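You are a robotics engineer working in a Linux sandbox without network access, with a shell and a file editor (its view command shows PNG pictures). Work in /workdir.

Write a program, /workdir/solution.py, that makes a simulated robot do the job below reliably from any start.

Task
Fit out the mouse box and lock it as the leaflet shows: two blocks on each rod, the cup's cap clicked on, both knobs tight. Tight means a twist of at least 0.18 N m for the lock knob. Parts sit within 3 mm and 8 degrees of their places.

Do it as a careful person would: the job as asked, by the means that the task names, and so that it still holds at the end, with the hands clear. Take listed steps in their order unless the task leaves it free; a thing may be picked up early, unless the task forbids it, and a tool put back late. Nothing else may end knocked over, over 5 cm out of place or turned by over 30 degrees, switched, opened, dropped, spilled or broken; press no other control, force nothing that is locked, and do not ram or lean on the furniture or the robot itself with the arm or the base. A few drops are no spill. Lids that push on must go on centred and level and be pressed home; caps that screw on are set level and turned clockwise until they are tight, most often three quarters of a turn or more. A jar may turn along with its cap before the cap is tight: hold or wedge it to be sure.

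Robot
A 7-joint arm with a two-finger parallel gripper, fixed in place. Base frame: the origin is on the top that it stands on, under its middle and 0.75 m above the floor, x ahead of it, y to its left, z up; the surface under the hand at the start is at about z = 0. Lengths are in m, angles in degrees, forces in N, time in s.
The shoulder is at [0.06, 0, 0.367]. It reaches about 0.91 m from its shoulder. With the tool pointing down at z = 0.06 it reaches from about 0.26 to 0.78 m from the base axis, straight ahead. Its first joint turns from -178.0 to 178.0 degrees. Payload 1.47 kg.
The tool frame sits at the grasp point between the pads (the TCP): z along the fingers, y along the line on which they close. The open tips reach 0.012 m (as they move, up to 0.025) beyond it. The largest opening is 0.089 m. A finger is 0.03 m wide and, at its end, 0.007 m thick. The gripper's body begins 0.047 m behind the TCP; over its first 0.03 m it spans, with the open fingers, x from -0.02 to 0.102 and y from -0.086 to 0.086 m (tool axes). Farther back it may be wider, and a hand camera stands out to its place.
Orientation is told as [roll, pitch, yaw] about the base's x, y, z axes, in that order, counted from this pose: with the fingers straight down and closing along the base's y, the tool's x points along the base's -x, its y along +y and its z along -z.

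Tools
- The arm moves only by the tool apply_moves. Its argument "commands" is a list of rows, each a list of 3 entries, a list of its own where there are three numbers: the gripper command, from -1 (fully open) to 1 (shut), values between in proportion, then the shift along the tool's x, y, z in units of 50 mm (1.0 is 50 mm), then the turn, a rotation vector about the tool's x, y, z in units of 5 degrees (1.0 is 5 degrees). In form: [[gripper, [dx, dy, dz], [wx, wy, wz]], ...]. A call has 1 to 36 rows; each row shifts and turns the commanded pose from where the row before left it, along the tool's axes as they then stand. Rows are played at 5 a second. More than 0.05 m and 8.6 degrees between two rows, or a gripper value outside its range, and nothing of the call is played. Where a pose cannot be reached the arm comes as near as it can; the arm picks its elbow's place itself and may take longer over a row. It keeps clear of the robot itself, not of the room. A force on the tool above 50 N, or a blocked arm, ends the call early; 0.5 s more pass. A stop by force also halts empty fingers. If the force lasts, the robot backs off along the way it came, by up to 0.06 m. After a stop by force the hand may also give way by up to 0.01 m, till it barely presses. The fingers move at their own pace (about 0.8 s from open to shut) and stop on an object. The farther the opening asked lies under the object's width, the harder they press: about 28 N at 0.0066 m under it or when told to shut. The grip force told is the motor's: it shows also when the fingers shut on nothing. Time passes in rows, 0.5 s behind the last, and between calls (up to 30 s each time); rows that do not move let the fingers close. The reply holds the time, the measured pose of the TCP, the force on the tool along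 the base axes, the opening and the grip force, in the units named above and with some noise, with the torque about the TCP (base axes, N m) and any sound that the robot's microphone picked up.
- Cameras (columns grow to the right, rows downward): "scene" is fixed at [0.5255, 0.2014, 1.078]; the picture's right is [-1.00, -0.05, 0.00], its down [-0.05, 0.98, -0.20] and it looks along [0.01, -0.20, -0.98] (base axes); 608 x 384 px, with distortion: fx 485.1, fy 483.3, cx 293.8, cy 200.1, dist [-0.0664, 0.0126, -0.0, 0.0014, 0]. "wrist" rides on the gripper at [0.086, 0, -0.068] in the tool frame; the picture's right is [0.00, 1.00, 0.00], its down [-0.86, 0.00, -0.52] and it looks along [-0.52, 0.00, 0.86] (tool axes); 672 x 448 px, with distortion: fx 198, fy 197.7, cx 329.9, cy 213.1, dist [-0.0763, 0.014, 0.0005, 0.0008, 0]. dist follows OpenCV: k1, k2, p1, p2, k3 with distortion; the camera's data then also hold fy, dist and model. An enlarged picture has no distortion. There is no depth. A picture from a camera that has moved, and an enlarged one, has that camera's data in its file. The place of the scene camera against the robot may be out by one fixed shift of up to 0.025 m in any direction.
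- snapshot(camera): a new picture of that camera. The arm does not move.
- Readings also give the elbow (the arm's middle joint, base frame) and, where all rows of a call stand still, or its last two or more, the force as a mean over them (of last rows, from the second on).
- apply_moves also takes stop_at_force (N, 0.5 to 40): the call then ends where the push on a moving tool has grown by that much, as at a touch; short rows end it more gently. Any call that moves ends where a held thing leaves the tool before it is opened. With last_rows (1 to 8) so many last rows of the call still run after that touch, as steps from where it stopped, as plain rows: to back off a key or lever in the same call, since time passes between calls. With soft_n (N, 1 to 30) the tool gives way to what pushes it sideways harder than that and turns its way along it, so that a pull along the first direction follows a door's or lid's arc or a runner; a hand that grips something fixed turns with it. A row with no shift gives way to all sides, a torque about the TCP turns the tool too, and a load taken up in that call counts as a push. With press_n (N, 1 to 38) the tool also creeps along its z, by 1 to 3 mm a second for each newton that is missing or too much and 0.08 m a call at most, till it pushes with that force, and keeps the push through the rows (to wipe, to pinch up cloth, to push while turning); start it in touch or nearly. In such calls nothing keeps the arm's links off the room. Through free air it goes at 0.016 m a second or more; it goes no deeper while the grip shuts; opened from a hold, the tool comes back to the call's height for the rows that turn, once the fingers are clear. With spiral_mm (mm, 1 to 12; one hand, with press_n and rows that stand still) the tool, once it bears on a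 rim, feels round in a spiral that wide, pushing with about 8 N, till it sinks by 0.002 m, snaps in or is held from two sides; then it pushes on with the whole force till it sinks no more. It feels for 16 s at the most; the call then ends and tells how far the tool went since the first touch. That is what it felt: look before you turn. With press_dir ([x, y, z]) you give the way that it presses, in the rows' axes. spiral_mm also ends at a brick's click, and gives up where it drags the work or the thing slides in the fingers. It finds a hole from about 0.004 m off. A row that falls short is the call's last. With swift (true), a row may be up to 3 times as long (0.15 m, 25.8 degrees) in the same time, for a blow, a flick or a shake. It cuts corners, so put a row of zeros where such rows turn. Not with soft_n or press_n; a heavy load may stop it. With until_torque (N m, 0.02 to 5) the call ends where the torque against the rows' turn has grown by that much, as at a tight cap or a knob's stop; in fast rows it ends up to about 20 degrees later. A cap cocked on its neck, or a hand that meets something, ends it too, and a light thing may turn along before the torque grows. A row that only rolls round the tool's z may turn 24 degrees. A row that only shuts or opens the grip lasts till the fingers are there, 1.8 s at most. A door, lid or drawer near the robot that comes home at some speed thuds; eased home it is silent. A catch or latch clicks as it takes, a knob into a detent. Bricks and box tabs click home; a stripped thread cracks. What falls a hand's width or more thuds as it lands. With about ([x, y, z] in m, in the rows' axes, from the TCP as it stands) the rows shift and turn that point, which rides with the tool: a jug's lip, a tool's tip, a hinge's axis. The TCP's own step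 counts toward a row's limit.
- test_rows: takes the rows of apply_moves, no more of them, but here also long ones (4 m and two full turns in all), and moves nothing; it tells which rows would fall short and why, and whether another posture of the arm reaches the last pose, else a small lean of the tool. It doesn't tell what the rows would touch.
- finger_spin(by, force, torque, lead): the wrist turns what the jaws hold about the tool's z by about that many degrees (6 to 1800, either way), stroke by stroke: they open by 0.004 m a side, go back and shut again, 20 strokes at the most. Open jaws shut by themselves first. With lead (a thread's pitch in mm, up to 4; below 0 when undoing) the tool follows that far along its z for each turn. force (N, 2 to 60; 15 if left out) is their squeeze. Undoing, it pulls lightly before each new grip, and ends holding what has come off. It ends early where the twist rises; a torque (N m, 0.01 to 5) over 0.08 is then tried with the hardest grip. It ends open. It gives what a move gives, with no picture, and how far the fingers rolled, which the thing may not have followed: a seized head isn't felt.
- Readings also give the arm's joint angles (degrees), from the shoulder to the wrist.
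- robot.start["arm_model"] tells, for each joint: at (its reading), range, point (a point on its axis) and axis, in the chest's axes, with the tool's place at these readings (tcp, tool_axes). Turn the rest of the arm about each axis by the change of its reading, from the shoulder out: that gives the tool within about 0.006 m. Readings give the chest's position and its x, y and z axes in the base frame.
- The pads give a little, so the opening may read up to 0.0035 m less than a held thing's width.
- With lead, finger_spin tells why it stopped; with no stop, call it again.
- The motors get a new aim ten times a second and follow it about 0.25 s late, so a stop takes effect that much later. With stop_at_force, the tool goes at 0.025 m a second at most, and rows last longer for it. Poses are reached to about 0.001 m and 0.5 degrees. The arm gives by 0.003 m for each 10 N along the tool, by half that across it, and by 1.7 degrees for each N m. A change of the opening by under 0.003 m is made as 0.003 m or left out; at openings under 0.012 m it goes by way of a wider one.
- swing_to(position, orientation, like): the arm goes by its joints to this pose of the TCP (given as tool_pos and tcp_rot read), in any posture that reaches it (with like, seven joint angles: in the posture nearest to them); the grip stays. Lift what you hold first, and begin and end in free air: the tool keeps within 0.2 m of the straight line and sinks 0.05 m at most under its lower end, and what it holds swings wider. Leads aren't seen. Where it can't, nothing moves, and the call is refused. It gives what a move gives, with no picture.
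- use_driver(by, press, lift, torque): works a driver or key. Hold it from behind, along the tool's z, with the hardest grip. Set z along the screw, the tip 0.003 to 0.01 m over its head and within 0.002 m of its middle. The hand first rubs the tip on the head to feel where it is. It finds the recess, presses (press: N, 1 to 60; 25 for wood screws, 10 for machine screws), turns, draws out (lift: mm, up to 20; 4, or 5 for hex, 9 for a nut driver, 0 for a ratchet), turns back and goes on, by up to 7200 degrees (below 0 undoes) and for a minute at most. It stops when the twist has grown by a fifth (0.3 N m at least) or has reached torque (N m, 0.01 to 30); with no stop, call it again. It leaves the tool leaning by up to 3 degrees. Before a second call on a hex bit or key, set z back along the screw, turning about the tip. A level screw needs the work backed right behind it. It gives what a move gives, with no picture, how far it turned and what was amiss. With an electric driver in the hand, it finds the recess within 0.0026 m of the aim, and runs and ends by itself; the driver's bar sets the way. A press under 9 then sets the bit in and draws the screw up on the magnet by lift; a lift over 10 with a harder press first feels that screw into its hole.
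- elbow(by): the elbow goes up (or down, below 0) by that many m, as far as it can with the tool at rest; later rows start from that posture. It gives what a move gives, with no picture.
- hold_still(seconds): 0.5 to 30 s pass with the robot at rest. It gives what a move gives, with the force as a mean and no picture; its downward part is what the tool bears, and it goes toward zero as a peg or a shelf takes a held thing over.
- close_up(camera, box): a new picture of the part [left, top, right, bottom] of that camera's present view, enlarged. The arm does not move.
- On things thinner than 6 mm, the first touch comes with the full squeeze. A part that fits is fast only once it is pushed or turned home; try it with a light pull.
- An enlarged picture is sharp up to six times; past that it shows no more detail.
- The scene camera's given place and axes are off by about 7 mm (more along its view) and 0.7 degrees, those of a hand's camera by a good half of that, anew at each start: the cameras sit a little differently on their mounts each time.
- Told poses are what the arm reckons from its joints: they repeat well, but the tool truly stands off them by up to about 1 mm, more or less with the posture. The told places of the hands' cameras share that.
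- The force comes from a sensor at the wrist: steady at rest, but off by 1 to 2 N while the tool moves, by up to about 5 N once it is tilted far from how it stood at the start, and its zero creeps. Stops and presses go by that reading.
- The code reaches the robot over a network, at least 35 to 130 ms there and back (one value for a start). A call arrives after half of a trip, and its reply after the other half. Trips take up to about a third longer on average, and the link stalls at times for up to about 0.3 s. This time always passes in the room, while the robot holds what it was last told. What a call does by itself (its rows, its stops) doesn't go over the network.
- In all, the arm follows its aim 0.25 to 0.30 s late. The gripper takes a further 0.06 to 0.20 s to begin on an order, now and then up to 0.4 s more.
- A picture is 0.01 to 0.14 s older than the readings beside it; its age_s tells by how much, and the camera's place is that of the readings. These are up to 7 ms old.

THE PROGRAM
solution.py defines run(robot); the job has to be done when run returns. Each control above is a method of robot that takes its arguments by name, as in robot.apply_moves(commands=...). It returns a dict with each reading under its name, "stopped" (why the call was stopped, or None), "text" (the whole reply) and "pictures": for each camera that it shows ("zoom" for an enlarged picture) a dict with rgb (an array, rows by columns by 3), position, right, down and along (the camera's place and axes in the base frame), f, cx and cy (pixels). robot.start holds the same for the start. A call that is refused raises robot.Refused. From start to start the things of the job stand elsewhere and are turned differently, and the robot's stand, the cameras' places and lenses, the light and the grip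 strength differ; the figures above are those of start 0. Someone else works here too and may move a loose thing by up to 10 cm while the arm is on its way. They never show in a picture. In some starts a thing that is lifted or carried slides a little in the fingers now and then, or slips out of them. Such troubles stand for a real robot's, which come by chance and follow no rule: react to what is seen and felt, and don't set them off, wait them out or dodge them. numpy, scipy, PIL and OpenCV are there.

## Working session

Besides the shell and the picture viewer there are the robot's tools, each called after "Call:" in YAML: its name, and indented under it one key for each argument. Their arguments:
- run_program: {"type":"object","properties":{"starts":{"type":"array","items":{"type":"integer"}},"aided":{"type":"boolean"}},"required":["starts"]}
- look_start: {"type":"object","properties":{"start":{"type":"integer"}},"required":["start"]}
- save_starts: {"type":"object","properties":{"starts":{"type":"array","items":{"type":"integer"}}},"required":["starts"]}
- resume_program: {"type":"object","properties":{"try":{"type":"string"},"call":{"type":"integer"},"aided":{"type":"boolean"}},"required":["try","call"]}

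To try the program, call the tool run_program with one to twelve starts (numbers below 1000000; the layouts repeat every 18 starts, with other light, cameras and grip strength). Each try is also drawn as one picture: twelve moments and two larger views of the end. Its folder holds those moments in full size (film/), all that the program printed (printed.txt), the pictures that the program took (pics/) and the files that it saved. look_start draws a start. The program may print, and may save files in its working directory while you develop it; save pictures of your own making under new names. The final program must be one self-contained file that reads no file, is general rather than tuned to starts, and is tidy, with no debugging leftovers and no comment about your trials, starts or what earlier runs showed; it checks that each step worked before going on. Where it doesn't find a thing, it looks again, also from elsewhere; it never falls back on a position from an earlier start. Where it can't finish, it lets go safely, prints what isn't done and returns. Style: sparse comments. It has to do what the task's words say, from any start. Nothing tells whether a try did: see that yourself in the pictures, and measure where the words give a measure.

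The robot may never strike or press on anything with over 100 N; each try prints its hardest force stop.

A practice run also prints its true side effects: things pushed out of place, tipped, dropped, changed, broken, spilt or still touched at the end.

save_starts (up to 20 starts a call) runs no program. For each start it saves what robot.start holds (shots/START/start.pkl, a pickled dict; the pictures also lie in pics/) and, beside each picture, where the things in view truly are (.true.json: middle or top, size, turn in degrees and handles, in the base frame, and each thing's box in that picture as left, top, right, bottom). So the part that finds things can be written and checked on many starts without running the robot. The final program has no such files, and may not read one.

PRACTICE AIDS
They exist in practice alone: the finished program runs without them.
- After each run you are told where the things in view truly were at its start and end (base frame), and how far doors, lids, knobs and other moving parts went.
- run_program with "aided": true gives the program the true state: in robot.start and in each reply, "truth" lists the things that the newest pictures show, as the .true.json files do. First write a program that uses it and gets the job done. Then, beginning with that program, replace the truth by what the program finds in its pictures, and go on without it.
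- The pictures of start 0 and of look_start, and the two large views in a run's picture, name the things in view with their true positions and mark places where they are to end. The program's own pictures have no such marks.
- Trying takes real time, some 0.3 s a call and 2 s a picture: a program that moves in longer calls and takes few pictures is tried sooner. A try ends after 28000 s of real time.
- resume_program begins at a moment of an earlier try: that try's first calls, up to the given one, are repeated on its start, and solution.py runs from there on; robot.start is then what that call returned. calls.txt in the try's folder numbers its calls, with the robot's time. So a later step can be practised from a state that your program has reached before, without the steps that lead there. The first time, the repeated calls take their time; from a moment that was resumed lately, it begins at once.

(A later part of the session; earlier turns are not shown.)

```bash
cd /workdir && cat dev/src/30_vision.py
```

```text
# ---------------------------------------------------------------- pictures

TINTS = {'teal': (-1, 1, 0), 'red': (1, -0.7, -0.3), 'yellow': (0.4, 0.6, -1), 'orange': (1, -0.3, -0.7)}


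class View:
    """A picture without distortion, with the camera's pose and the hand's."""

    def __init__(self, picture, base, mount=np.eye(4), tool=None, gap=FULL_GAP, held=None):
        self.rgb = np.asarray(picture['rgb'], np.float32)
        self.f, self.centre = picture['f'], np.array([picture['cx'], picture['cy']])
        axes = Rotation.from_matrix(np.c_[picture['right'], picture['down'], picture['along']]).as_matrix()
        self.told = base @ rigid(axes, picture['position'])
        self.mount, self.tool, self.gap, self.held = mount, tool, gap, held
        self.channels = {}

    @property
    def pose(self):
        return self.told @ self.mount

    @property
    def eye(self):
        return self.pose[:3, 3]

    def project(self, points):
        v = apply(inverse(self.pose), points)
        return v[..., :2] / np.maximum(v[..., 2:], MM) * self.f + self.centre

    def rays(self, pixels):
        pixels = np.asarray(pixels, float)
        return np.concatenate([(pixels - self.centre) / self.f, np.ones_like(pixels[..., :1])], -1) @ self.pose[:3, :3].T

    def on_level(self, pixels, z):
        rays = self.rays(pixels)
        return self.eye + rays * (z - self.eye[2]) / np.minimum(rays[..., 2:], -0.05)

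    def scale(self, point):
        """Pixels to the metre at a point."""
        return self.f / max(apply(inverse(self.pose), point)[2], 0.02)

    def behind_hand(self, points):
        to_tool, gap = inverse(self.tool), self.gap
        if self.held:
            to_tool, gap = moved(to_tool, -apply(to_tool, self.held.at) * EY), gap - 1.5 * MM
        return hand_hides(apply(to_tool, points), apply(to_tool, self.eye), gap)

    def sees(self, points, relief):
        pixels = self.project(points)
        inside = ((pixels > 4) & (pixels < np.array(self.rgb.shape[1::-1]) - 5)).all(-1)
        return inside & ~self.behind_hand(points) & ~relief.hides(points, self.eye)

    def cover(self, bodies):
        """The pixels that some bodies take up."""
        mask = np.zeros(self.rgb.shape[:2], np.float32)
        for body in bodies:
            border = cv2.convexHull(self.project(body.hull).clip(-1e4, 1e4).astype(np.int32))
            cv2.fillConvexPoly(mask, border, 1)
            cv2.polylines(mask, [border], True, 1, 2 + int(2 * MM * self.scale(body.at)))
        return mask

    def clear(self):
        """The pixels that the hand leaves free."""
        height, width = self.rgb.shape[:2]
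        pixels = grid(np.linspace(0, height, 56), np.linspace(0, width, 84))[:, ::-1]
        free = ~self.behind_hand(self.eye + self.rays(pixels)).reshape(56, 84)
        free = cv2.resize(cv2.erode(free.astype(np.float32), None), (width, height))
        return np.pad(free[2:-2, 2:-2], 2)

    def channel(self, name):
        if name not in self.channels:
            rgb = cv2.GaussianBlur(self.rgb, (0, 0), 0.9)
            if name in TINTS:
                self.channels[name] = rgb @ np.float32(TINTS[name]) / (rgb.mean(2) + 40)
            else:
                self.channels[name] = np.log(rgb.mean(2) + 10)
        return self.channels[name]

    def mask(self, colour):
        if (colour, 'mask') not in self.channels:
            logs = np.log(cv2.GaussianBlur(self.rgb, (0, 0), 1.0) + 10)
            rg, gb = logs[..., 0] - logs[..., 1], logs[..., 1] - logs[..., 2]
            masks = {'teal': (rg < -0.33) & (gb < 0.33) & (gb > -0.1), 'red': rg - gb > 0.5,
                     'yellow': (gb > 0.55) & (rg < 0.3 * gb + 0.02) & (rg > -0.1),
                     'orange': (rg > 0.33) & (gb > 0.38) & (rg > 0.42 * gb)}
            self.channels[colour, 'mask'] = masks[colour].astype(np.float32)
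        return self.channels[colour, 'mask']

    def grain(self):
        """Edge directions as doubled angles, of nearly the same weight for weak and strong edges."""
        logs = np.log(cv2.GaussianBlur(self.rgb, (0, 0), 1.2) + 10)
        gx, gy = cv2.Sobel(logs, -1, 1, 0), cv2.Sobel(logs, -1, 0, 1)
        xx, yy, xy = (gx * gx).mean(2), (gy * gy).mean(2), (gx * gy).mean(2)
        return np.dstack([xx - yy, 2 * xy]) / (xx + yy + 6 * np.median(xx + yy) + 1e-4)[..., None]

    def blurred_grain(self, blur, point):
        return cv2.GaussianBlur(self.grain, (0, 0), float(np.clip(blur * self.scale(point), 0.5, 20)))


def sample(image, pixels):
    flat = np.asarray(pixels, np.float32).reshape(-1, 2)
    padded = np.vstack([flat, np.zeros((-len(flat) % 512, 2), np.float32)]).reshape(-1, 512, 2)
    values = cv2.remap(image, padded, None, cv2.INTER_LINEAR, borderMode=cv2.BORDER_REPLICATE)
    return values.reshape(-1, *image.shape[2:])[:len(flat)].reshape(*np.shape(pixels)[:-1], *image.shape[2:])


def agreement(grain, along):
    """From 1 where the grain runs along a direction in the picture to -1 where it runs across."""
    x, y = along[..., 0], along[..., 1]
    return (grain[..., 0] * (y * y - x * x) - grain[..., 1] * 2 * x * y) / (x * x + y * y + 1e-4)


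def outline(body, view, count=90):
    """Points and tangents along the body's silhouette, which runs clockwise in the picture."""
    vertices = body.hull
    order = cv2.convexHull(view.project(vertices).astype(np.float32), returnPoints=False).ravel()
    a, b = vertices[order], vertices[np.roll(order, -1)]
    lengths = np.linalg.norm(np.cross(b - a, unit(a - view.eye)), axis=1) + 1e-9
    if body.kind is BAFFLE:  # seen edge-on, only its short edges tell how high it is
        lengths = np.where(lengths > 1.2 * MM, lengths.clip(0.015), lengths)
    ends = np.cumsum(lengths)
    along = (np.arange(count) + 0.5) * ends[-1] / count
    i = np.searchsorted(ends, along)
    return b[i] - (b - a)[i] * ((ends[i] - along) / lengths[i])[:, None], unit(b - a)[i]


def contours(body, view, relief):
    """The edges of a body that a view should show: points, tangents, and which lie on the silhouette."""
    marks, R = body.kind.marks, body.pose[:3, :3]
    points, tangents = apply(body.pose, marks[:, :3]), marks[:, 3:6] @ R.T
    facing = (marks[:, 6:] @ R.T * unit(view.eye - points)).sum(1) > 0.25
    points, tangents, rim = points[facing], tangents[facing], np.zeros(facing.sum(), bool)
    if body.kind.hull is not None:
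        edge, along = outline(body, view)
        border = view.project(edge).astype(np.float32)
        gap = 0.7 * MM * view.scale(body.at)
        inner = np.array([cv2.pointPolygonTest(border, tuple(p), True) > gap for p in view.project(points)], bool)
        points, tangents = np.vstack([edge, points[inner]]), np.vstack([along, tangents[inner]])
        rim = np.arange(len(points)) < len(edge)
    seen = view.sees(points, relief)
    if body.kind is BLOCK and len(points):  # no edge shows against another block
        centre, pixels = view.project(body.at), view.project(points)
        beside = pixels + unit(pixels - centre) * 2 * MM * view.scale(body.at)
        seen &= ~rim | (sample(view.mask('teal'), beside) < 0.5)
    if view.held not in (None, body) and len(points):
        seen &= sample(view.cover([view.held]), view.project(points)) < 0.5
    return points[seen], tangents[seen], rim[seen]


def trace(body, view, relief, reach):
    """Looks for each edge across its expected place.

    Returns the model points whose edge was found, the normals of the planes through the eye and
    those edges, and how many points were in sight.
    """
    points, tangents, rim = contours(body, view, relief)
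    if not len(points):
        return points, points, 0
    pixels = view.project(points)
    along = unit(view.project(points + 1e-4 * tangents) - pixels)
    outward = along[:, ::-1] * [1, -1]
    radius = max(reach * view.scale(body.at), 2.0)
    step = max(0.5, radius / 30)
    offsets = np.arange(-round(radius / step) - 2, round(radius / step) + 3) * step
    lines = pixels[:, None, None] + offsets[:, None, None] * outward[:, None, None] + np.c_[[-3, -1, 1, 3]] * along[:, None, None]

    def slope(channel):
        profile = sample(view.channel(channel), lines).mean(2)
        return (profile[:, :-2] - profile[:, 2:]) / (2 * step)

    strength = abs(slope('grey'))
    tinted = rim & bool(body.kind.colour) & (body.kind is not LID)
    if tinted.any():
        strength[tinted] = slope(body.kind.colour)[tinted]
    floor = np.where(tinted, 0.03, 0.008)
    before, here, after = strength[:, :-2], strength[:, 1:-1], strength[:, 2:]
    aligned = agreement(sample(view.grain, lines[:, 2:-2]).mean(2), along[:, None]) > 0.2
    peaks = here * ((here >= before) & (here > after) & (here > floor[:, None]) & aligned)
    best = (peaks * np.exp(-0.7 * (offsets[2:-2] / radius) ** 2)).argmax(1)
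    pick = np.arange(len(points)), best
    bend = np.minimum(before[pick] - 2 * here[pick] + after[pick], -1e-9)
    found = peaks[pick] > 0
    edge = pixels + outward * (offsets[best + 2] + found * step * (before[pick] - after[pick]) / (2 * bend))[:, None]
    normals = unit(np.cross(view.rays(edge), view.rays(edge + along)))
    return points[found], normals[found], len(points)


def fit(body, views, relief, shift, tilt, reaches=(3, 1.5, 0.8, 0.5), mount=None):
    """Moves the body onto its edges and returns the share of them that match.

    shift (mm) and tilt (degrees) tell how far the pose may be out along and about the bench's axes,
    or about the columns of a matrix. With a mount, the camera's seat on the hand is corrected too.
    """
    spread = np.zeros((12, 12))
    for i, (size, factor) in enumerate([(shift, MM), (tilt, np.pi / 180)]):
        spread[3 * i:3 * i + 3, 3 * i:3 * i + 3] = factor * (size if np.ndim(size) == 2 else np.eye(3) * size)
    if mount is not None:
        spread[6:, 6:] = np.diag([5 * MM] * 3 + [0.012] * 3)
    total = np.zeros(12)
    for reach in np.multiply(reaches, MM):
        seen = [trace(body, view, relief, reach) for view in views]
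        local = [apply(inverse(body.pose), points) for points, _, _ in seen]
        for _ in range(3):
            H, g = np.eye(12), -total
            for view, own, (_, normals, count) in zip(views, local, seen):
                points, R = apply(body.pose, own), view.pose[:3, :3]
                miss = (normals * (points - view.eye)).sum(1)
                J = np.c_[normals, np.cross(points - body.at, normals),
                          -normals @ R, -np.cross(points - view.eye, normals) @ R] @ spread
                width = max(reach / 3, 0.7 / view.scale(body.at))
                weight = 1 / (1 + (miss / width) ** 2) / max(count, 40) / (0.06 * MM) ** 2
                H, g = H + J.T @ (J * weight[:, None]), g - J.T @ (weight * miss)
            step = np.linalg.solve(H, g)
            total, step = total + step, spread @ step
            body.pose = moved(body.pose, step[:3], turn(np.degrees(step[3:6])))
            if mount is not None:
                mount[:] = mount @ rigid(turn(np.degrees(step[9:])), step[6:9])
    return match(body, views, relief)


def match(body, views, relief):
    hits, count = 0, 0
    for view in views:
        points, normals, in_sight = trace(body, view, relief, MM)
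        hits += (abs((normals * (points - view.eye)).sum(1)) < max(0.4 * MM, 1 / view.scale(body.at))).sum()
        count += in_sight
    return hits / max(count, 40)


def likeness(body, views, relief, shifts, blur, most=150):
    """How well the pictures' edges run along the body's at each of many shifts."""
    total, count = np.zeros(len(shifts)), np.zeros(len(shifts))
    for view in views:
        points, tangents, _ = contours(body, view, relief)
        keep = np.linspace(0, len(points) - 1, min(most, len(points))).astype(int)
        points, tangents = points[keep], tangents[keep]
        if len(points):
            along = unit(view.project(points + 1e-4 * tangents) - view.project(points))
            total += agreement(sample(view.blurred_grain(blur, body.at), view.project(points + shifts[:, None])), along).sum(1)
            count += len(points)
    return total / np.maximum(count, 30)


def slide_to_edges(body, views, relief, reach, step, turns=(0,)):
    """Moves the body to the best of a grid of shifts (mm) and turns about the vertical."""
    shifts = grid(*[span(-r, r, step) for r in reach]) * MM
    best = -1, body.pose
    for by in turns:
        trial = Body(body.kind, moved(body.pose, R=turn(by * UP)))
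        scores = likeness(trial, views, relief, shifts, 0.4 * step * MM)
        if scores.max() > best[0]:
            best = scores.max(), moved(trial.pose, shifts[scores.argmax()])
    body.pose = best[1]
    return best[0]


def spot_box(view):
    """The rough pose of a dark box with two orange baffles beside it, or None."""
    orange = view.mask('orange')
    seeds = view.on_level(np.argwhere(orange)[:, ::-1], 0.04) if orange.any() else np.zeros((0, 3))
    seeds = np.unique(np.round(seeds[np.hypot(*seeds[:, :2].T) < 1.0, :2] / 0.008), axis=0) * 0.008
    seeds = seeds[::len(seeds) // 250 + 1]
    if not len(seeds):
        return None
    orange, grey = cv2.GaussianBlur(orange, (0, 0), 1.5), view.channel('grey')
    baffles = [grid(s * np.array([0.03, 0.046, 0.062, 0.078, 0.094]), [0.15], [0.03, 0.045]) for s in (1, -1)]
    inside = grid(span(-0.1, 0.1, 0.04), span(-0.06, 0.06, 0.04), [0.075])
    around = np.vstack([grid(span(-0.1, 0.1, 0.04), [-0.085, 0.085], [0.075]), grid([-0.122, 0.122], [-0.055, -0.03, 0.03, 0.055], [0.075])])
    best = 0.12, None
    for heading, side in itertools.product(range(0, 360, 3), (1, -1)):
        R = turn(heading * UP)
        centres = np.c_[seeds, np.zeros(len(seeds))] - R @ [side * 0.062, 0.15, 0]

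        def mean(image, points):
            return sample(image, view.project(centres[:, None] + points @ R.T)).mean(1)

        score = np.sqrt(mean(orange, baffles[0]) * mean(orange, baffles[1])) * (mean(grey, around) - mean(grey, inside))
        if score.max() > best[0]:
            best = score.max(), rigid(R, centres[score.argmax()])
    return best[1]


def home_in(box, views, bare, reach, turns):
    """Finds the box's edges from a rough pose; returns the share of them that match."""
    for scope, step, by in ((reach, 2.5, turns), ((3, 3, 4), 1, (-1, -0.5, 0, 0.5, 1))):
        slide_to_edges(box, views, bare.plus([box.cloud]), scope, step, by)
    return fit(box, views, bare.plus([box.cloud]), 3, (0.5, 0.5, 1), (1.2, 0.8, 0.5))


def calibrate(box, views, bare, mount):
    """Corrects the box's pose and the camera's mount from views all round the box."""
    sightings = []
    for view in views:
        seen = Body(BOX, box.pose)
        if home_in(seen, [view], bare, (20, 20, 20), range(-4, 5, 2)) > 0.4:
            sightings.append((view.told, inverse(view.pose) @ seen.pose))
    if len(sightings) < 3:
        return 0
    corners = grid([-0.1, 0.1], [-0.06, 0.06], [0.07])

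    def poses(x):
        return rigid(turn(x[3:6]), x[:3] * MM), moved(box.pose, x[6:9] * MM, turn(x[9] * UP))

    def misses(x):
        seat, place = poses(x)
        gaps = [apply(told @ seat @ seen, corners) - apply(place, corners) for told, seen in sightings]
        return np.r_[np.ravel(gaps) / (0.7 * MM), x[:3] / (4, 4, 8), x[3:6] / 0.6]

    mount[:], box.pose = poses(least_squares(misses, np.zeros(10), loss='soft_l1').x)
    return fit(box, views, bare.plus([box.cloud]), 3, (0.1, 0.1, 1), (1.2, 0.8, 0.5, 0.5), mount)
```

```bash
cd /workdir && cat dev/src/35_search.py
```

```text
# ---------------------------------------------------------------- searching for parts

class Search:
    """Scores many poses of one kind of part against some views, leaving out the parts already known."""

    def __init__(self, kind, views, relief, known):
        self.kind, self.views, self.relief = kind, views, relief
        self.free = [view.clear * (1 - view.cover([body for body in known if body.kind is kind])) for view in views]
        self.masks = [free * cv2.GaussianBlur(view.mask(kind.colour), (0, 0), 1.5)
                      for view, free in zip(views, self.free) if kind.colour]
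        self.random = np.random.default_rng(0)

    def score(self, R, at, blur):
        kind, total = self.kind, np.zeros(len(at))
        sketch, weights = kind.sketch[:, :6].astype(np.float32), kind.sketch[:, 6] / (kind.sketch[:, 6] > 0).sum()
        for i, view in enumerate(self.views):
            grain = view.blurred_grain(blur, np.median(at, 0)) * self.free[i][..., None]
            for part in np.array_split(np.arange(len(at)), len(at) // 8000 + 1):
                centres, frames = apply(inverse(view.pose), at[part]), view.pose[:3, :3].T @ R[part]
                if kind.round:
                    axes = frames[..., 2] * -np.sign(dot(frames[..., 2], centres))[:, None]
                    near = unit(across(-centres, axes))
                    frames = np.stack([np.cross(near, axes), near, axes], -1)
                centres, frames = centres.astype(np.float32)[..., None], frames.astype(np.float32)

                def pixels(points):
                    v = frames @ points.T.astype(np.float32) + centres
                    return (v[:, :2] / np.maximum(v[:, 2:], MM) * view.f).transpose(0, 2, 1) + view.centre.astype(np.float32)

                edge = pixels(sketch[:, :3])
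                votes = agreement(sample(grain, edge), pixels(sketch[:, :3] + MM * sketch[:, 3:]) - edge)
                total[part] += np.where(weights > 0, votes, votes.clip(0)) @ weights
                if kind.colour:
                    total[part] += 0.6 * sample(self.masks[i], pixels(kind.core)).mean(1)
        return total / len(self.views)

    def merit(self, body):
        return self.score(body.pose[None, :3, :3], body.at[None], 0.6 * MM)[0]

    def colour_share(self, body):
        """How much of the body's core that is in sight has its colour."""
        if not self.kind.colour:
            return 1.0
        core = apply(body.pose, self.kind.core)
        shares = np.concatenate([sample(mask, view.project(core))[view.sees(core, self.relief)]
                                 for view, mask in zip(self.views, self.masks)])
        return shares.mean() if len(shares) else 0.0

    def spots(self, centre, radius, step):
        """Points near a centre where the part may lie; for a coloured part, only near its colour."""
        points = disc(*centre[:2], 0, radius, step)
        points = points[(points[:, 1] > BOARD[2] - 0.015) & (self.relief.under(points) < 0.095)]
        points[:, 2] = self.relief.under(points) + self.kind.size.min() / 2
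        if self.kind.colour and len(points):
            view, reach = self.views[0], 0.05 if self.kind is LID else 0.012
            blobs = cv2.morphologyEx((self.masks[0] > 0.5).astype(np.uint8), cv2.MORPH_OPEN, None)
            distance = cv2.distanceTransform(1 - blobs, cv2.DIST_L2, 3)
            points = points[sample(distance, view.project(points)) < reach * view.scale(centre)]
        return points

    def rest(self, R, at):
        """Lets poses down onto the relief."""
        cloud = self.kind.cloud
        probes = np.vstack([cloud[::len(cloud) // 24], self.kind.hull[::len(self.kind.hull) // 12 + 1]]) * [0.9, 0.9, 1]
        for part in np.array_split(np.arange(len(at)), len(at) // 8000 + 1):
            at[part, 2] += self.relief.shortfall(probes @ R[part].transpose(0, 2, 1) + at[part, None])
        return R, at

    def standing(self, centre, radius):
        headings = [0] if self.kind.round else range(0, 180 if self.kind.either_way_up else 360, 6)
        spots = self.spots(centre, radius, (2 if self.kind.round else 8 if self.kind is LID else 3) * MM)
        R, at = np.tile(turn(np.outer(headings, UP)), (len(spots), 1, 1)), np.repeat(spots, len(headings), 0)
        level = np.maximum(self.relief.under(at), BOARD_TOP * (self.relief.under(at, 8) > 0))
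        return R, np.c_[at[:, :2], level + self.kind.size[2] / 2]

    def fallen(self, centre, radius, seats):
        """Poses of all sorts: lying, leaning, and stuck askew in a seat."""
        random, spots = self.random, self.spots(centre, radius, MM)
        count = min(len(spots) * (6 if self.kind is ROD else 30), 200000)
        likely = {ROD: [90], LID: [0], BAFFLE: [90]}.get(self.kind, [0, 90, 90, 180])
        tilts = np.where(random.random(count) < 0.5, random.choice(likely, count), random.uniform(0, 60 if self.kind is LID else 180, count))
        spins = np.where(random.random(count) < 0.6, random.choice([0, 0, 90], count), random.uniform(0, 360, count))
        R = Rotation.from_euler('zxz', np.c_[spins, tilts, random.uniform(0, 360, count)], degrees=True).as_matrix()
        poses = [self.rest(R, spots[random.integers(max(len(spots), 1), size=count)])] if count else []
        for seat in seats:
            R = turn(random.normal(0, (12, 12, 3), (8000, 3)) * random.random((8000, 1)) * 2) @ seat.pose[:3, :3]
            foot = seat.at + (random.uniform(0, seat.entry, (8000, 1)) - self.kind.size[2] / 2) * UP
            poses.append((R, foot + R[..., 2] * self.kind.size[2] / 2 + random.normal(0, 2 * MM, (8000, 3))))
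        return [np.concatenate(column) for column in zip(*poses)] if poses else (R, spots)

    def anyhow(self, centre, radius, seats):
        """The best matches near a point, standing or not."""
        found = self.best(*self.standing(centre, radius), True, 3) if self.kind not in (ROD, BAFFLE) else []
        found += [(quality - 0.03, body) for quality, body in self.best(*self.fallen(centre, radius, seats), False, 9)]
        return sorted(found, key=lambda lead: -lead[0])

    def best(self, R, at, upright, count):
        """Refines the likeliest poses that lie apart; returns their matches and bodies, the best first."""
        if not len(at):
            return []
        coarse = (1.2 if self.kind.round else 3) * MM
        scores, found = self.score(R, at, coarse), []
        lever, free = self.kind.size.max() / 2, np.array([1, 1, 0] if upright else [1, 1, 1])
        for _ in range(count):
            i = scores.argmax()
            if scores[i] < (0.3 if self.kind.colour else 0.06):
                break
            body = Body(self.kind, rigid(R[i], at[i]))
            scores[(np.linalg.norm(at - at[i], axis=1) < 0.012) & (upright | (abs(R[..., 2] @ R[i, :, 2]) > 0.9))] = -1
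            for size in coarse * np.array([2, 2, 1.5, 1, 1, 0.6]):
                noise = self.random.normal(0, size, (2, 250, 3)) * self.random.random((1, 250, 1)) * (np.arange(250) > 0)[:, None]
                turns = turn(np.degrees(noise[0] / lever) * (UP if upright else 1.5)) @ body.pose[:3, :3]
                places = body.at + noise[1] * free
                j = self.score(turns, places, size / 2).argmax()
                body.pose = rigid(turns[j], places[j])
            shift, tilt = ((2, 2, 0.1), (0.05, 0.05, 2)) if upright else (2, 4)
            scores[(np.linalg.norm(at - body.at, axis=1) < 0.012) & (upright | (abs(R[..., 2] @ body.axis) > 0.9))] = -1
            found.append((fit(body, self.views, self.relief, shift, tilt, (2, 1, 0.6)) * min(1, self.colour_share(body) / 0.7), body))
        return sorted(found, key=lambda pair: -pair[0])
```

```bash
cd /workdir && cat dev/src/40_arm.py dev/src/50_plan.py
```

```text
# ---------------------------------------------------------------- the arm

class Arm:
    """The robot's controls in the bench frame. Every move starts from the measured pose."""

    def __init__(self, robot):
        self.robot, self.reading = robot, robot.start
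        self.base, self.mount = np.eye(4), np.eye(4)
        self.opening = FULL_GAP
        self.lens = robot.start['pictures']['wrist']
        self.camera = inverse(self.tool) @ View(self.lens, self.base).pose
        model = robot.start['arm_model']
        _, shoulder, _, elbow, _, wrist, _ = np.array(model['point'])
        z, hand = np.array(model['axis'][6]), model['tcp'] - wrist
        self.shoulder = shoulder + robot.start['chest position']
        self.upper_arm, self.forearm = np.linalg.norm([elbow - shoulder, wrist - elbow], axis=1)
        self.hand_length, self.hand_offset = abs(hand @ z), np.linalg.norm(across(hand, z))

    @property
    def tool(self):
        R = Rotation.from_euler('xyz', self.reading['tcp_rot'], degrees=True).as_matrix() @ TOOL_DOWN
        return self.base @ rigid(R, self.reading['tool_pos'])

    @property
    def gap(self):
        return self.reading['finger_gap']

    def posture(self, at, z):
        """With the elbow up: the tool's x when the last joint is at zero, the wrist's reach, the forearm's twist, the elbow."""
        shoulder, flange = apply(self.base, self.shoulder), at - self.hand_length * z
        side = unit(np.cross(UP, flange - shoulder))
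        hinge = side
        for _ in range(3):
            wrist = flange - self.hand_offset * unit(np.cross(z, hinge))
            reach, direction = np.linalg.norm(wrist - shoulder, axis=-1, keepdims=True), unit(wrist - shoulder)
            along = (self.upper_arm ** 2 - self.forearm ** 2 + reach ** 2) / (2 * reach)
            elbow = shoulder + along * direction + unit(np.cross(direction, side)) * np.sqrt((self.upper_arm ** 2 - along ** 2).clip(0))
            hinge = np.cross(unit(wrist - elbow), z)
            hinge = unit(hinge * np.sign(dot(hinge, side) + 0.1)[..., None] + 0.15 * side)
        return unit(np.cross(z, hinge)), reach[..., 0], angle(hinge, side), elbow

    def rolled(self, at, z, roll):
        """The tool's orientation for a direction of the fingers and an angle of the last joint."""
        outward, roll = self.posture(at, z)[0], np.radians(roll)
        x = outward * np.cos(roll) + np.cross(z, outward) * np.sin(roll)
        return np.stack([x, np.cross(z, x), z], -1)

    def roll(self, at, R):
        outward = self.posture(at, R[..., 2])[0]
        return np.degrees(np.arctan2(-dot(outward, R[..., 1]), dot(outward, R[..., 0])))

    def strain(self, at, R):
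        """How awkward poses are for the arm; infinite where they are out of its range."""
        roll, (_, reach, twist, _) = self.roll(at, R), self.posture(at, R[..., 2])
        slack = self.upper_arm + self.forearm - reach
        cost = ((0.21 - reach).clip(0) / 0.04) ** 2 + ((0.06 - slack).clip(0) / 0.025) ** 2
        cost += ((twist - np.clip((reach - 0.18) * 250, 0, 45)).clip(0) / 25) ** 2
        cost += ((abs(roll) - 120).clip(0) / 25) ** 2 + (roll / 400) ** 2 + abs(roll - self.reading['joint angles'][6]) / 1500
        return np.where((reach > 0.14) & (slack > 0.008) & (abs(roll) < 160), cost, np.inf)

    def route(self, start, goal, relief, points, clearance, floor, step):
        """Poses from start to goal that keep some points of the tool above the relief and the last joint in range."""
        pivot = apply(self.base, self.shoulder) * [1, 1, 0]
        ends = np.array([start, goal])
        at, z = ends[:, :3, 3] - pivot, ends[:, :3, 2]
        rolls = self.roll(ends[:, :3, 3], ends[:, :3, :3])
        if np.allclose(start, self.tool):
            rolls[0] += 360 * round((self.reading['joint angles'][6] - rolls[0]) / 360)
        bearings = np.unwrap(np.arctan2(at[:, 1], at[:, 0]))
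        count = int(max(apart(*at) / 0.008, abs(rolls[1] - rolls[0]) / 4, angle(*z) / 3)) + 2
        t = np.linspace(0, 1, count)[:, None]

        def between(a, b):
            return a + (b - a) * t

        bearing = between(*bearings)
        at = pivot + np.c_[between(*apart(at, 0)) * np.c_[np.cos(bearing), np.sin(bearing)], between(*at[:, 2])]
        R = self.rolled(at, unit(between(*z)), between(*rolls))
        swept = points @ R.transpose(0, 2, 1) + at[:, None]
        heights = at[:, 2] + np.maximum(relief.shortfall(swept, 10) + clearance, floor - swept[..., 2].min(1)).clip(0)
        heights = np.minimum(np.maximum.accumulate(heights), np.maximum.accumulate(heights[::-1])[::-1])
        at[:, 2] = (heights - 0.012 * abs(np.arange(count) - np.arange(count)[:, None])).max(1)
        corners = [start, *map(rigid, R, at), goal]
        fine = [pose for a, b in zip(corners, corners[1:]) for pose in line(a, b, step / 4, 2)]
        poses = [start]
        for pose, following in zip(fine, fine[1:]):
            jump = inverse(poses[-1]) @ following
            if np.linalg.norm(jump[:3, 3]) > step or np.linalg.norm(turn_vector(jump[:3, :3])) > 8:
                poses.append(pose)
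        return poses[1:] + [goal]

    def rows(self, poses, start):
        command = float(np.clip(1 - 2 * self.opening / FULL_GAP, -1, 1))
        steps = [inverse(a) @ b for a, b in zip([start, *poses], poses)]
        return [[command, (step[:3, 3] / 0.05).tolist(), (turn_vector(step[:3, :3]) / 5).tolist()] for step in steps]

    def reaches(self, poses):
        poses = [poses[i] for i in np.unique(np.linspace(0, len(poses) - 1, 36).astype(int))]
        try:
            return 'would fall short' not in self.robot.test_rows(commands=self.rows(poses, self.tool))
        except self.robot.Refused:
            return False

    def follow(self, poses, **options):
        """Plays the poses; returns why the arm stopped, if it did."""
        rows = self.rows(poses, self.tool)
        for i in range(0, len(rows), 36):
            self.reading = self.robot.apply_moves(commands=rows[i:i + 36], **options)
            if self.reading['stopped']:
                return self.reading['stopped']
        return None

    def shift(self, by, step=0.02, **options):
        return self.follow(line(self.tool, moved(self.tool, by), step), **options)

    def settle(self, goal, step=0.02):
        """Goes straight to a pose nearby and trims the error that is left."""
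        for _ in range(3):
            stopped = self.follow(line(self.tool, goal, step))
            error = inverse(goal) @ self.tool
            if stopped or (np.linalg.norm(error[:3, 3]) < 0.35 * MM and np.linalg.norm(turn_vector(error[:3, :3])) < 0.25):
                return stopped
        return None

    def grip(self, opening):
        self.opening = opening
        self.follow([self.tool])

    def raise_elbow(self):
        tool = self.tool
        sag = self.posture(tool[:3, 3], tool[:3, 2])[3][2] - apply(self.base, self.reading['elbow'])[2]
        if sag > 0.03:
            self.reading = self.robot.elbow(by=float(sag))

    def unwind(self):
        """Lifts the hand and brings the arm into a plain posture, with the fingers down."""
        self.shift(max(0.0, 0.25 - self.tool[2, 3]) * UP, 0.03)
        at = np.array(self.reading['tool_pos']) * [1, 1, 0]
        bearing = float(np.degrees(np.arctan2(at[1], at[0])))
        try:
            self.reading = self.robot.swing_to(position=(unit(at) * 0.45 + 0.32 * UP).tolist(), orientation=[0, 0, bearing + 180],
                                               like=[bearing, 0, 0, 115, 0, 65, 0])
        except self.robot.Refused:
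            self.raise_elbow()

    def look(self, point=None, half=None, held=None):
        """A view from the hand: all of it, or enlarged to reach so far from a point."""
        height, width = self.lens['rgb'].shape[:2]
        box = np.array([0, 0, width, height])
        if point is not None:
            v = apply(inverse(self.tool @ self.camera @ self.mount), point)
            depth = max(v[2], 0.03)
            slope = (v[:2] / depth).clip(-1.6, 1.6)
            bend = np.polyval([self.lens['dist'][1], self.lens['dist'][0], 1], slope @ slope)
            size = np.clip(half * self.lens['f'] / depth * np.sqrt(1 + slope @ slope), height / 12, height / 2) * np.array([width / height, 1])
            centre = np.clip(slope * bend * self.lens['f'] + [self.lens['cx'], self.lens['cy']], size, box[2:] - size)
            box = np.r_[centre - size, centre + size]
        picture = self.robot.close_up(camera='wrist', box=[int(round(edge)) for edge in box])['pictures']['zoom']
        return View(picture, self.base, self.mount, self.tool, self.gap, held)


# ---------------------------------------------------------------- choosing a grip

@dataclass(eq=False)
class Grip:
    """hand is the tool's pose in the part's frame; way numbers its orientation."""
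    hand: np.ndarray
    width: float
    cost: float
    way: int


@dataclass
class Stand:
    """The hand at a part: what it costs, the tool's pose and the fingers' opening."""
    cost: float
    tool: np.ndarray = None
    opening: float = None


def pad_inset(x, back):
    """How far inside a pad's edge a point lies, by its distance from the middle and behind the tip."""
    side, tip = 0.015 - abs(x), np.minimum(back, 0.036 - back)
    corner = 0.004 - np.hypot((0.004 - side).clip(0), (0.004 - back).clip(0))
    return np.where((side < 0.004) & (back < 0.004), corner, np.minimum(side, tip))


@functools.cache
def grips_of(kind):
    """All fair grips on a kind of part, and their orientations."""
    grips, ways = [], []
    for pinch in kind.pinches:
        half, low, high = pinch.patch
        large = min(2 * half, high - low) > 0.015
        patch = grid(span(-half, half, (3 if half > 0.01 else 1) * MM), [0], span(low, high, (3 if large else 1) * MM))
        tip = tip_reach(pinch.width)
        for pitch in pinch.pitches:
            R = turn(pitch * EY) @ TOOL_DOWN
            x, _, z = (patch @ R).T
            first, step = np.ceil((x.max() + 0.012) / 0.002), 4 if half > 0.02 else 1
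            offsets = grid(0.002 * step * np.arange(-(first // step), first // step + 1) + round(x.mean(), 3),
                           z.min() + np.arange(2, min(np.ptp(z) / MM + 12, 36), 2 if large else 1) * MM)
            sideways, back = x - offsets[:, :1], offsets[:, 1:] - z
            inset = pad_inset(sideways, back)
            on = inset > 0.3 * MM
            length = np.hypot(*(np.where(on, v, -1).max(1) - np.where(on, v, 1).min(1) for v in (sideways, back)))
            middle = (sideways * on).sum(1) / np.maximum(on.sum(1), 1)
            costs = (0.4 * abs(back.max(1) - pinch.bite) / pinch.bite + 3 * (1 - length / 0.007).clip(0)
                     + 3 * (1 - inset.max(1) / 0.005).clip(0) + 30 * abs(middle) + 30 * abs(offsets[:, 0]))
            places = np.c_[offsets[:, 0], np.zeros(len(offsets)), offsets[:, 1] - tip] @ R.T
            lowest = places[:, 2] + tip * R[2, 2] - 0.015 * abs(R[2, 0])
            fair = (on.sum(1) > 2) & (inset.max(1) > 1.2 * MM) & (lowest > pinch.lowest)
            grips += [Grip(rigid(pinch.frame) @ rigid(R, at), pinch.width, cost, len(ways)) for at, cost in zip(places[fair], costs[fair])]
            ways.append(pinch.frame @ R)
    return grips, np.array(ways)


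@functools.cache
def swept_points(width, opening):
    """The open hand with the closed fingertips: a few points at the tips, and all."""
    closed = hand_points(width)
    tips = closed[closed[:, 2] > tip_reach(width) - 0.005]
    return tips[::3], np.vstack([tips, hand_points(opening)])


def way_out(tool):
    """The steepest direction in which a part passes between the open fingers."""
    return unit(across(UP, tool[..., :3, 1]))


def crowding(tools, points, relief):
    """How tight it is for the hand at each pose; infinite where it does not fit."""
    swept = points @ tools[:, :3, :3].transpose(0, 2, 1) + tools[:, None, :3, 3]
    if abs(tools[:, 2, 1]).max() > 0.1:
        swept = np.hstack([swept, swept[:, ::3] + 0.02 * way_out(tools)[:, None]])
    room = -relief.shortfall(swept, 1)
    cost = np.where(room > 0.3 * MM, 0.6 * (1 - room / (2.5 * MM)).clip(0), np.inf)
    fits = np.isfinite(cost)
    for margin, penalty in ((2, 1.0), (4, 0.6), (7, 0.2)):
        cost[fits] += penalty * (relief.shortfall(swept[fits], margin) > -0.3 * MM)
    return cost


class Approach:
    """The hand's ways of standing at one pose of a part."""

    def __init__(self, arm, kind, pose, relief, ways, any_heading=False):
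        headings = turn(np.outer(range(0, 360, 15 if any_heading else 360), UP))
        turns = (headings[:, None] @ pose[:3, :3] @ kind.symmetries).reshape(-1, 3, 3)
        self.poses, self.relief = np.array([rigid(R, pose[:3, 3]) for R in turns]), relief
        R = turns @ ways[:, None]
        lean, skew = angle(R[..., 2], -UP), abs(90 - angle(R[..., 1], UP))
        costs = (lean / 32) ** 2 + (skew / 15) ** 2 + arm.strain(pose[:3, 3] - 0.025 * R[..., 2], R)
        self.costs = np.where((lean < 68) & (skew < 50), costs, np.inf)
        self.least = self.costs.min(1)
        self.eye, self.known = arm.camera[:, 3], {}

    def stand(self, grip):
        if grip not in self.known:
            self.known[grip] = self.find_stand(grip)
        return self.known[grip]

    def find_stand(self, grip):
        costs, best = self.costs[grip.way], Stand(np.inf)
        order = np.argsort(costs)[:min(48, np.isfinite(costs).sum())]
        tools, costs = self.poses[order] @ grip.hand, costs[order]
        for slack, penalty in ((0.012, 0), (0.0055, 1)):
            opening = float(np.clip(grip.width + slack, 0.0125, FULL_GAP))
            tips, points = swept_points(grip.width, opening)
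            left = np.flatnonzero(costs + penalty < best.cost)
            for some in (tips, points[::9]):
                left = left[np.isfinite(crowding(tools[left], some, self.relief))] if len(left) else left
            for group in np.array_split(left, len(left) // 6 + 1):
                if len(group) and costs[group[0]] + penalty < best.cost:
                    total = costs[group] + penalty + crowding(tools[group], points, self.relief)
                    total += 0.5 * self.relief.hides(self.poses[order[group], :3, 3], tools[group, :3] @ self.eye)
                    if total.min() < best.cost:
                        best = Stand(total.min(), tools[group[total.argmin()]], opening)
        return best

    def rule_out(self, tool, ways):
        """Drops the orientations near one that the arm cannot take."""
        R = self.poses[:, :3, :3] @ ways[:, None]
        self.costs[(R * tool[:3, :3]).sum((-1, -2)) > 1 + 2 * np.cos(np.radians(16))] = np.inf
        self.least, self.known = self.costs.min(1), {}


def best_grip(grips, start, goal, limit):
    """The cheapest grip under a limit that suits both ends of a carry: its cost, and the grip or None."""
    bounds = np.array([grip.cost + start.least[grip.way] + goal.least[grip.way] for grip in grips])
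    best = None
    for i in np.argsort(bounds):
        if bounds[i] > limit - 0.05:
            break
        cost = grips[i].cost + start.stand(grips[i]).cost
        if cost + goal.least[grips[i].way] < limit and cost + goal.stand(grips[i]).cost < limit:
            limit, best = cost + goal.stand(grips[i]).cost, grips[i]
    return limit, best
```

```bash
cd /workdir && sed -n 1,320p dev/src/60_job.py
```

```text
# ---------------------------------------------------------------- the job

TILES = np.array([(x, y, 0.01) for x, ys in zip((0.29, 0.1, -0.1, -0.29), itertools.cycle([(-0.03, 0.14), (0.14, -0.03)])) for y in ys])
SIGHT = turn(-16 * EY) @ UP  # the line of sight, in the tool frame, that the open fingers leave most room around
HOVER = 0.022
DEAREST = 25  # the highest cost of a carry
TIGHT = 0.25  # N m


@dataclass
class Plan:
    cost: float
    part: Body
    grip: Grip
    seat: Seat
    start: Approach
    goal: Approach

    @property
    def pick(self):
        return self.start.stand(self.grip)


def overlap(a, b):
    return apart(a.at, b.at) < 0.3 * (min(a.kind.size[:2]) + min(b.kind.size[:2])) + 0.003 and abs(a.at[2] - b.at[2]) < 0.01


def resting_in(body, kind):
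    """A body of another kind on the same foot: a holder's part, or a part's holder."""
    return Body(kind, moved(body.pose, (kind.size[2] - body.kind.size[2]) / 2 * UP))


class Job:
    def __init__(self, robot):
        self.robot, self.arm = robot, Arm(robot)
        self.box, self.bare = Body(BOX, np.eye(4)), None
        self.parts, self.fixtures = [], []
        self.held, self.in_hand, self.width = None, None, 0.0
        self.driven, self.checked = set(), False

    # ---- what is known

    def seats(self):
        return [replace(seat, pose=self.box.pose @ seat.pose) for seat in leaflet()]

    def sitter(self, seat):
        return next((part for part in self.parts if part is not self.held and seat.holds(part)), None)

    def loose(self, kind):
        seats = self.seats()
        return [part for part in self.parts if part.kind is kind and not any(seat.holds(part) for seat in seats)]

    def on_box(self, body):
        x, y, z = apply(inverse(self.box.pose), body.at)
        return abs(x) < 0.13 and abs(y) < 0.07 and z > 0.028

    def anchor(self, body):
        """What a body moves with: the box, or the bench."""
        return self.box if self.on_box(body) else Body(BOX, np.eye(4))

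    def relief(self, *without):
        bodies = [self.box, *self.fixtures, *self.parts]
        return self.bare.plus([body.cloud for body in bodies if body not in without and body is not self.held])

    def holders(self, kind):
        """Seats in the empty holders for a kind of part."""
        holder = {ROD: ROD_HOLDER, BAFFLE: BAFFLE_HOLDER}.get(kind)
        return [Seat(kind, resting_in(body, kind).pose, holder.size[2], holder)
                for body in self.fixtures if body.kind is holder and all(apart(part.at, body.at) > 0.015 or part is self.held for part in self.parts)]

    def free_spot(self, relief):
        """The roomiest place on the board that the arm reaches with ease."""
        spots = slab(*(BOARD + np.array([1, -1, 1, -1]) * 0.035), BOARD_TOP, 0.01)
        room = cv2.distanceTransform((relief.heights < BOARD_TOP + MM).astype(np.uint8), cv2.DIST_L2, 5).ravel()[relief.cells(spots)] * MM
        radius = apart(spots, self.arm.base[:3, 3])
        return spots[np.argmax(room.clip(0, 0.08) - 0.5 * (abs(radius - 0.5) - 0.13).clip(0) - 0.02 * apart(spots, self.box.at))]

    # ---- moving and looking

    def route(self, goal, start=None, in_hand=None):
        """The way to a pose: high with an empty hand, low and slow with a load."""
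        start = self.arm.tool if start is None else start
        if in_hand is None:
            return self.arm.route(start, goal, self.relief(), hand_points(FULL_GAP)[::4], 0.025, 0.075, 0.04)
        cloud = in_hand.cloud
        points = np.vstack([hand_points(0.04)[::4], in_hand.hull, cloud[::len(cloud) // 400]])
        return self.arm.route(start, goal, self.relief(), points, 0.016, 0.025, 0.02)

    def go(self, goal):
        for again in (False, True):
            stopped = self.arm.follow(self.route(goal, in_hand=self.in_hand))
            self.check_hold()
            error = inverse(goal) @ self.arm.tool
            if not stopped and np.linalg.norm(error[:3, 3]) < 0.005 and np.linalg.norm(turn_vector(error[:3, :3])) < 3:
                return self.arm.raise_elbow()
            if again or self.held:
                raise Trouble(f'the arm fell short: {stopped}')
            self.arm.unwind()

    def view(self, point, distance, half, direction=-UP):
        """Takes the empty hand to where the camera sees a point from about a direction, and looks."""
        arm, relief = self.arm, self.relief()
        angles = grid(span(-40, 40, 8), span(-24, 24, 8), range(0, 360, 15))
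        R = Rotation.from_euler('yxz', angles, degrees=True).as_matrix() @ TOOL_DOWN
        at = point - R @ (distance * SIGHT + arm.camera[:3, 3])
        costs = (angle(R @ SIGHT, direction) / 10) ** 2 + (angle(R[..., 2], -UP) / 40) ** 2 + (angles[:, 1] / 20) ** 2 + arm.strain(at, R)
        arm.opening = FULL_GAP
        for _ in range(8):
            i = costs.argmin()
            goal = rigid(R[i], at[i])
            goal = moved(goal, max(0, relief.shortfall(apply(goal, hand_points(FULL_GAP)), 10) + 0.012) * UP)
            if arm.reaches(self.route(goal)):
                self.go(goal)
                return arm.look(point, half)
            costs[(R * R[i]).sum((1, 2)) > 2.8] = np.inf
        raise Trouble('no viewpoint is in reach')

    def stand_over(self, point, gap, without):
        """The best upright pose with the fingertips at a point."""
        tools = np.array([rigid(turn(yaw * UP) @ TOOL_DOWN, point + tip_reach(gap) * UP) for yaw in range(0, 360, 10)])
        costs = self.arm.strain(tools[:, :3, 3], tools[:, :3, :3]) + crowding(tools, hand_points(gap), self.relief(*without)).clip(0, 5)
        return tools[costs.argmin()]

    # ---- finding things

    def find_box(self):
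        arm = self.arm
        level = Relief(np.zeros(Relief.SHAPE, np.float32))
        arm.shift(max(0.0, 0.36 - arm.tool[2, 3]) * UP, 0.04)
        height, width = self.robot.start['pictures']['scene']['rgb'].shape[:2]
        guess = spot_box(View(self.robot.close_up(camera='scene', box=[0, 0, width, height])['pictures']['zoom'], arm.base))
        targets = ([] if guess is None else [guess[:3, 3]]) + [turn(bearing * UP) @ EX * 0.55 for bearing in (0, 35, -35, 70, -70)]
        for target in targets:
            arm.base = np.eye(4)
            at = unit(target) * np.clip(apart(target, 0) - 0.09, 0.35, 0.6) + 0.35 * UP
            arm.follow(arm.route(arm.tool, rigid(arm.rolled(at, -UP, 0), at), level, hand_points(FULL_GAP)[::20], 0, 0.32, 0.04))
            arm.raise_elbow()
            rough = spot_box(arm.look())
            if rough is not None and self.survey_box(rough):
                return
        raise Trouble('the box was not found')

    def survey_box(self, rough):
        """Looks at the box from all round, which also calibrates the camera, and lays the bench frame under it."""
        arm, views = self.arm, []
        arm.base, arm.mount[:], self.box.pose = inverse(rough), np.eye(4), np.eye(4)
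        self.bare = Relief.bare(arm.base)
        for roll, lean in ((0, 0), (90, 0), (90, 30), (0, 30), (-90, 30), (-90, 0)):
            at = (0.175 if lean else 0.16) * UP
            self.go(rigid(arm.rolled(at, -UP, roll) @ turn(lean * EY), at))
            views.append(arm.look(0.07 * UP, 0.095 if roll else 0.13))
        if calibrate(self.box, views, self.bare, arm.mount) < 0.6:
            return False
        bench = rigid(turn(turn_vector(self.box.pose[:3, :3]) * UP), self.box.at)
        arm.base, self.box.pose = inverse(bench) @ arm.base, inverse(bench) @ self.box.pose
        self.bare = Relief.bare(arm.base)
        self.fixtures = [Body(STUD, self.box.pose @ rigid(at=(s * STUD_X, 0, STUD_TOP - STUD.size[2] / 2))) for s in (1, -1)]
        return True

    def track_box(self, view):
        """Measures the box in a view, which cancels the arm's own error there; what is on the box moves with it."""
        box, relief = Body(BOX, self.box.pose), self.relief()
        quality = fit(box, [view], relief, (1.5, 1.5, 0.7), (0.1, 0.1, 0.3), (2, 1, 0.6))
        if quality < 0.55:
            box.pose = self.box.pose
            slide_to_edges(box, [view], relief, (12, 12, 0), 1.5, (-3, 0, 3))
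            quality = fit(box, [view], relief, (1.5, 1.5, 0.7), (0.1, 0.1, 1), (2, 1, 0.6))
        if quality < 0.55:
            box.pose = self.box.pose
            quality = home_in(box, [self.arm.look(held=self.held)], self.bare, (110, 110, 0), range(-30, 31, 3))
        if quality >= 0.55:
            change = box.pose @ inverse(self.box.pose)
            for body in [body for body in self.parts + self.fixtures if self.on_box(body) and body is not self.held] + [self.box]:
                body.pose = change @ body.pose

    def survey(self):
        """Finds the parts that stand on the board, and the holders."""
        views = [self.view(centre, 0.3, 0.14) for centre in TILES]
        for kind, count in ((LID, 1), (BAFFLE, 2), (BLOCK, 4), (CAP, 1), (KNOB, 2), (CUP, 1), (ROD_HOLDER, 2)):
            leads, doubts, relief = [], [], self.relief()

            def free(at):
                alone = relief.under(at, int(0.4 * min(kind.size[:2]) / MM) + 5 * (not kind.colour)) < BOARD_TOP + MM
                return alone & (bool(kind.colour) | (relief.under(at) > 0))

            for centre, view in zip(TILES, views):
                search = Search(kind, [view], relief, self.parts + self.fixtures)
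                R, at = search.standing(centre, 0.15)
                found = search.best(R[free(at)], at[free(at)], True, count + 1)
                leads += [(quality + search.merit(body), quality, body) for quality, body in found if quality > 0.3 and free(body.at)]
            for _, quality, body in sorted(leads, key=lambda lead: -lead[0]):
                if count and len(doubts) < 6 and not any(overlap(body, other) for other in self.parts + self.fixtures + doubts):
                    if kind.colour and quality > kind.sure + 0.1 or self.verify(body):
                        self.note(body)
                        count -= 1
                    else:
                        doubts.append(body)

    def verify(self, body):
        """Takes a close, slanting look at something that seemed to be there."""
        half = body.kind.size.max() / 2 + 0.03
        view = self.view(body.top, max(0.18, 2 * half), half, self.slant(body.at, 0, 15))
        if body.kind is ROD_HOLDER:
            return self.refit(body, view, 3) > 0.4 and self.refit(resting_in(body, ROD), view, 0) > 0.5
        return self.refit(body, view, 3) > body.kind.sure

    def slant(self, point, heading, lean):
        """A line of sight that leans from the vertical; at heading 0 it runs toward the robot."""
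        toward_base = np.degrees(np.arctan2(*(self.arm.base[1::-1, 3] - point[1::-1])))
        return turn((toward_base + heading) * UP) @ turn(-lean * EY) @ -UP

    def note(self, body):
        if body.kind is ROD_HOLDER:
            self.fixtures.append(body)
            self.parts.append(resting_in(body, ROD))
        else:
            self.parts.append(body)
        if body.kind is BAFFLE:
            self.fixtures.append(resting_in(body, BAFFLE_HOLDER))

    def inspect(self, kind, point, radius):
        """Looks for a part near a point from three sides; returns it, or None."""
        half = radius + kind.size.max() / 2
        views = [self.view(point, max(0.19, 2 * half), half, self.slant(point, heading, 17)) for heading in (-60, 180, 60)]
        seats = [seat for seat in self.seats() + self.holders(kind)
                 if seat.kind is kind and apart(seat.at, point) < half and not self.sitter(seat)]
        search = Search(kind, views, self.relief(), self.parts)
        quality, body = max(search.anyhow(point, radius, seats), key=lambda lead: lead[0], default=(0, None))
        return body if quality > kind.sure else None

    def hunt(self, kind, near):
        """Looks for a part that is not where it was: close by first, then all over the board and around it."""
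        near = np.r_[near[:2], min(self.relief().under(near, 5), FLOOR) + 0.01]
        tiles, tried = sorted(TILES, key=lambda tile: apart(tile, near)), []
        for centre, radius in [(near, 0.14)] + [(tile, 0.14) for tile in tiles] + [(tiles[0], 0.3)]:
            view = self.view(centre, 0.3, radius + 0.01)
            found = Search(kind, [view], self.relief(), self.parts).anyhow(centre, radius, [])
            leads = [(body.at, 0.03) for quality, body in found[:2] if quality > 0.7 * kind.sure] + [(near, 0.06)] * (centre is near)
            for point, reach in leads:
                if all(apart(point, other) > 0.02 for other in tried) or point is near:
                    tried.append(point)
                    body = self.inspect(kind, point, reach)
                    if body is not None:
                        return self.parts.append(body)
        raise Missing(f'the {kind.name} was not found')

    def refit(self, part, view, reach):
        """Corrects a resting part's pose from a view; returns how well it matches."""
        relief = self.relief(part)
        slide_to_edges(part, [view], relief, (reach, reach, 0), 1.2, (-3, 0, 3) if not part.kind.round else (0,))
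        sway = {ROD: 1.0, BAFFLE: 0.2}.get(part.kind, 0.1)
        return fit(part, [view], relief, *(((3, 3, 0.5), (sway, sway, 2)) if part.tilt < 3 else ((1, 1, 0.3), 1)))

    # ---- planning a carry

    def plan(self, part, seat):
        """The cheapest carry to the seat, or else to a place where the part can be gripped anew."""
        relief, (grips, ways) = self.relief(part), grips_of(part.kind)
        start = Approach(self.arm, part.kind, part.pose, relief, ways)
        best = Plan(DEAREST, part, None, None, start, None)
        for detour, stop in [(0, seat), *self.stops(part, relief)]:
            if detour < best.cost:
                goal = Approach(self.arm, part.kind, stop.pose, relief, ways, stop.any_heading)
                cost, grip = best_grip(grips, start, goal, best.cost - detour)
                if grip:
                    best = Plan(cost + detour, part, grip, stop, start, goal)
        return best

    def stops(self, part, relief):
        """Other ways for a part to rest off the box, each with the cost of the detour. Set down tipped, it falls upright."""
        kind, spot = part.kind, self.free_spot(relief)
        stops = [(3, holder) for holder in self.holders(kind) if apart(holder.at, part.at) > 0.02 or part.tilt > 10]
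        tipped = {BLOCK: 35, CUP: 28, CAP: 40, KNOB: 15}.get(kind)
        for detour, tilt, settled in [(3, 0, 0)] * (kind not in (ROD, BAFFLE)) + [(4.5, tipped, 0)] * bool(tipped) + [(11, 90, 90)] * (kind is not LID):
            if part is self.held or apart(spot, part.at) > 0.05 or abs(settled - part.tilt) > 20:
                R = turn(tilt * EX)
                stops.append((detour, Seat(kind, rigid(R, spot - (kind.hull @ R[2]).min() * UP), any_heading=tilt > 0 or not kind.round)))
        return stops

    def reachable(self, plan):
        """Has the arm test a plan, and changes the plan till it passes."""
        grips, ways = grips_of(plan.part.kind)
        for _ in range(8):
            if plan.grip is None:
                break
            pick, place = plan.pick.tool, plan.goal.stand(plan.grip).tool
            there = self.route(pick)
            if self.arm.reaches(there + self.route(place, pick, Body(plan.part.kind, inverse(plan.grip.hand)))):
                return plan
            if self.arm.reaches(there):
                plan.goal.rule_out(place, ways)
            else:
                plan.start.rule_out(pick, ways)
            plan.grip = best_grip(grips, plan.start, plan.goal, DEAREST)[1]
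        self.lose(plan.part, 'cannot be gripped')

    # ---- handling

    def check_hold(self):
        if self.held and (self.arm.gap < self.width - 0.0036 or 'left the tool' in (self.arm.reading['stopped'] or '')):
            part, self.held, self.in_hand = self.held, None, None
            self.parts.remove(part)
            raise Lost(f'the {part.kind.name} slipped out', part.kind, self.arm.tool[:3, 3])

    def lose(self, part, why):
        self.parts.remove(part)
        raise Lost(f'the {part.kind.name} {why}', part.kind, part.at)

    def fetch(self, part, seat):
        """Picks a part up; returns the plan that its grip was chosen for."""
        arm, kind = self.arm, part.kind
        plan = self.reachable(self.plan(part, seat))
        for _ in range(3):
            pick, before = plan.pick, part.pose
            arm.opening = max(pick.opening, 0.04)
            self.go(moved(pick.tool, (0.09 if kind is LID else 0.05) * UP))
            if self.refit(part, arm.look(part.at, kind.size.max() / 2 + 0.02), 7) < kind.sure:
                self.lose(part, 'is not where it was')
            plan = self.reachable(self.plan(part, seat))
```

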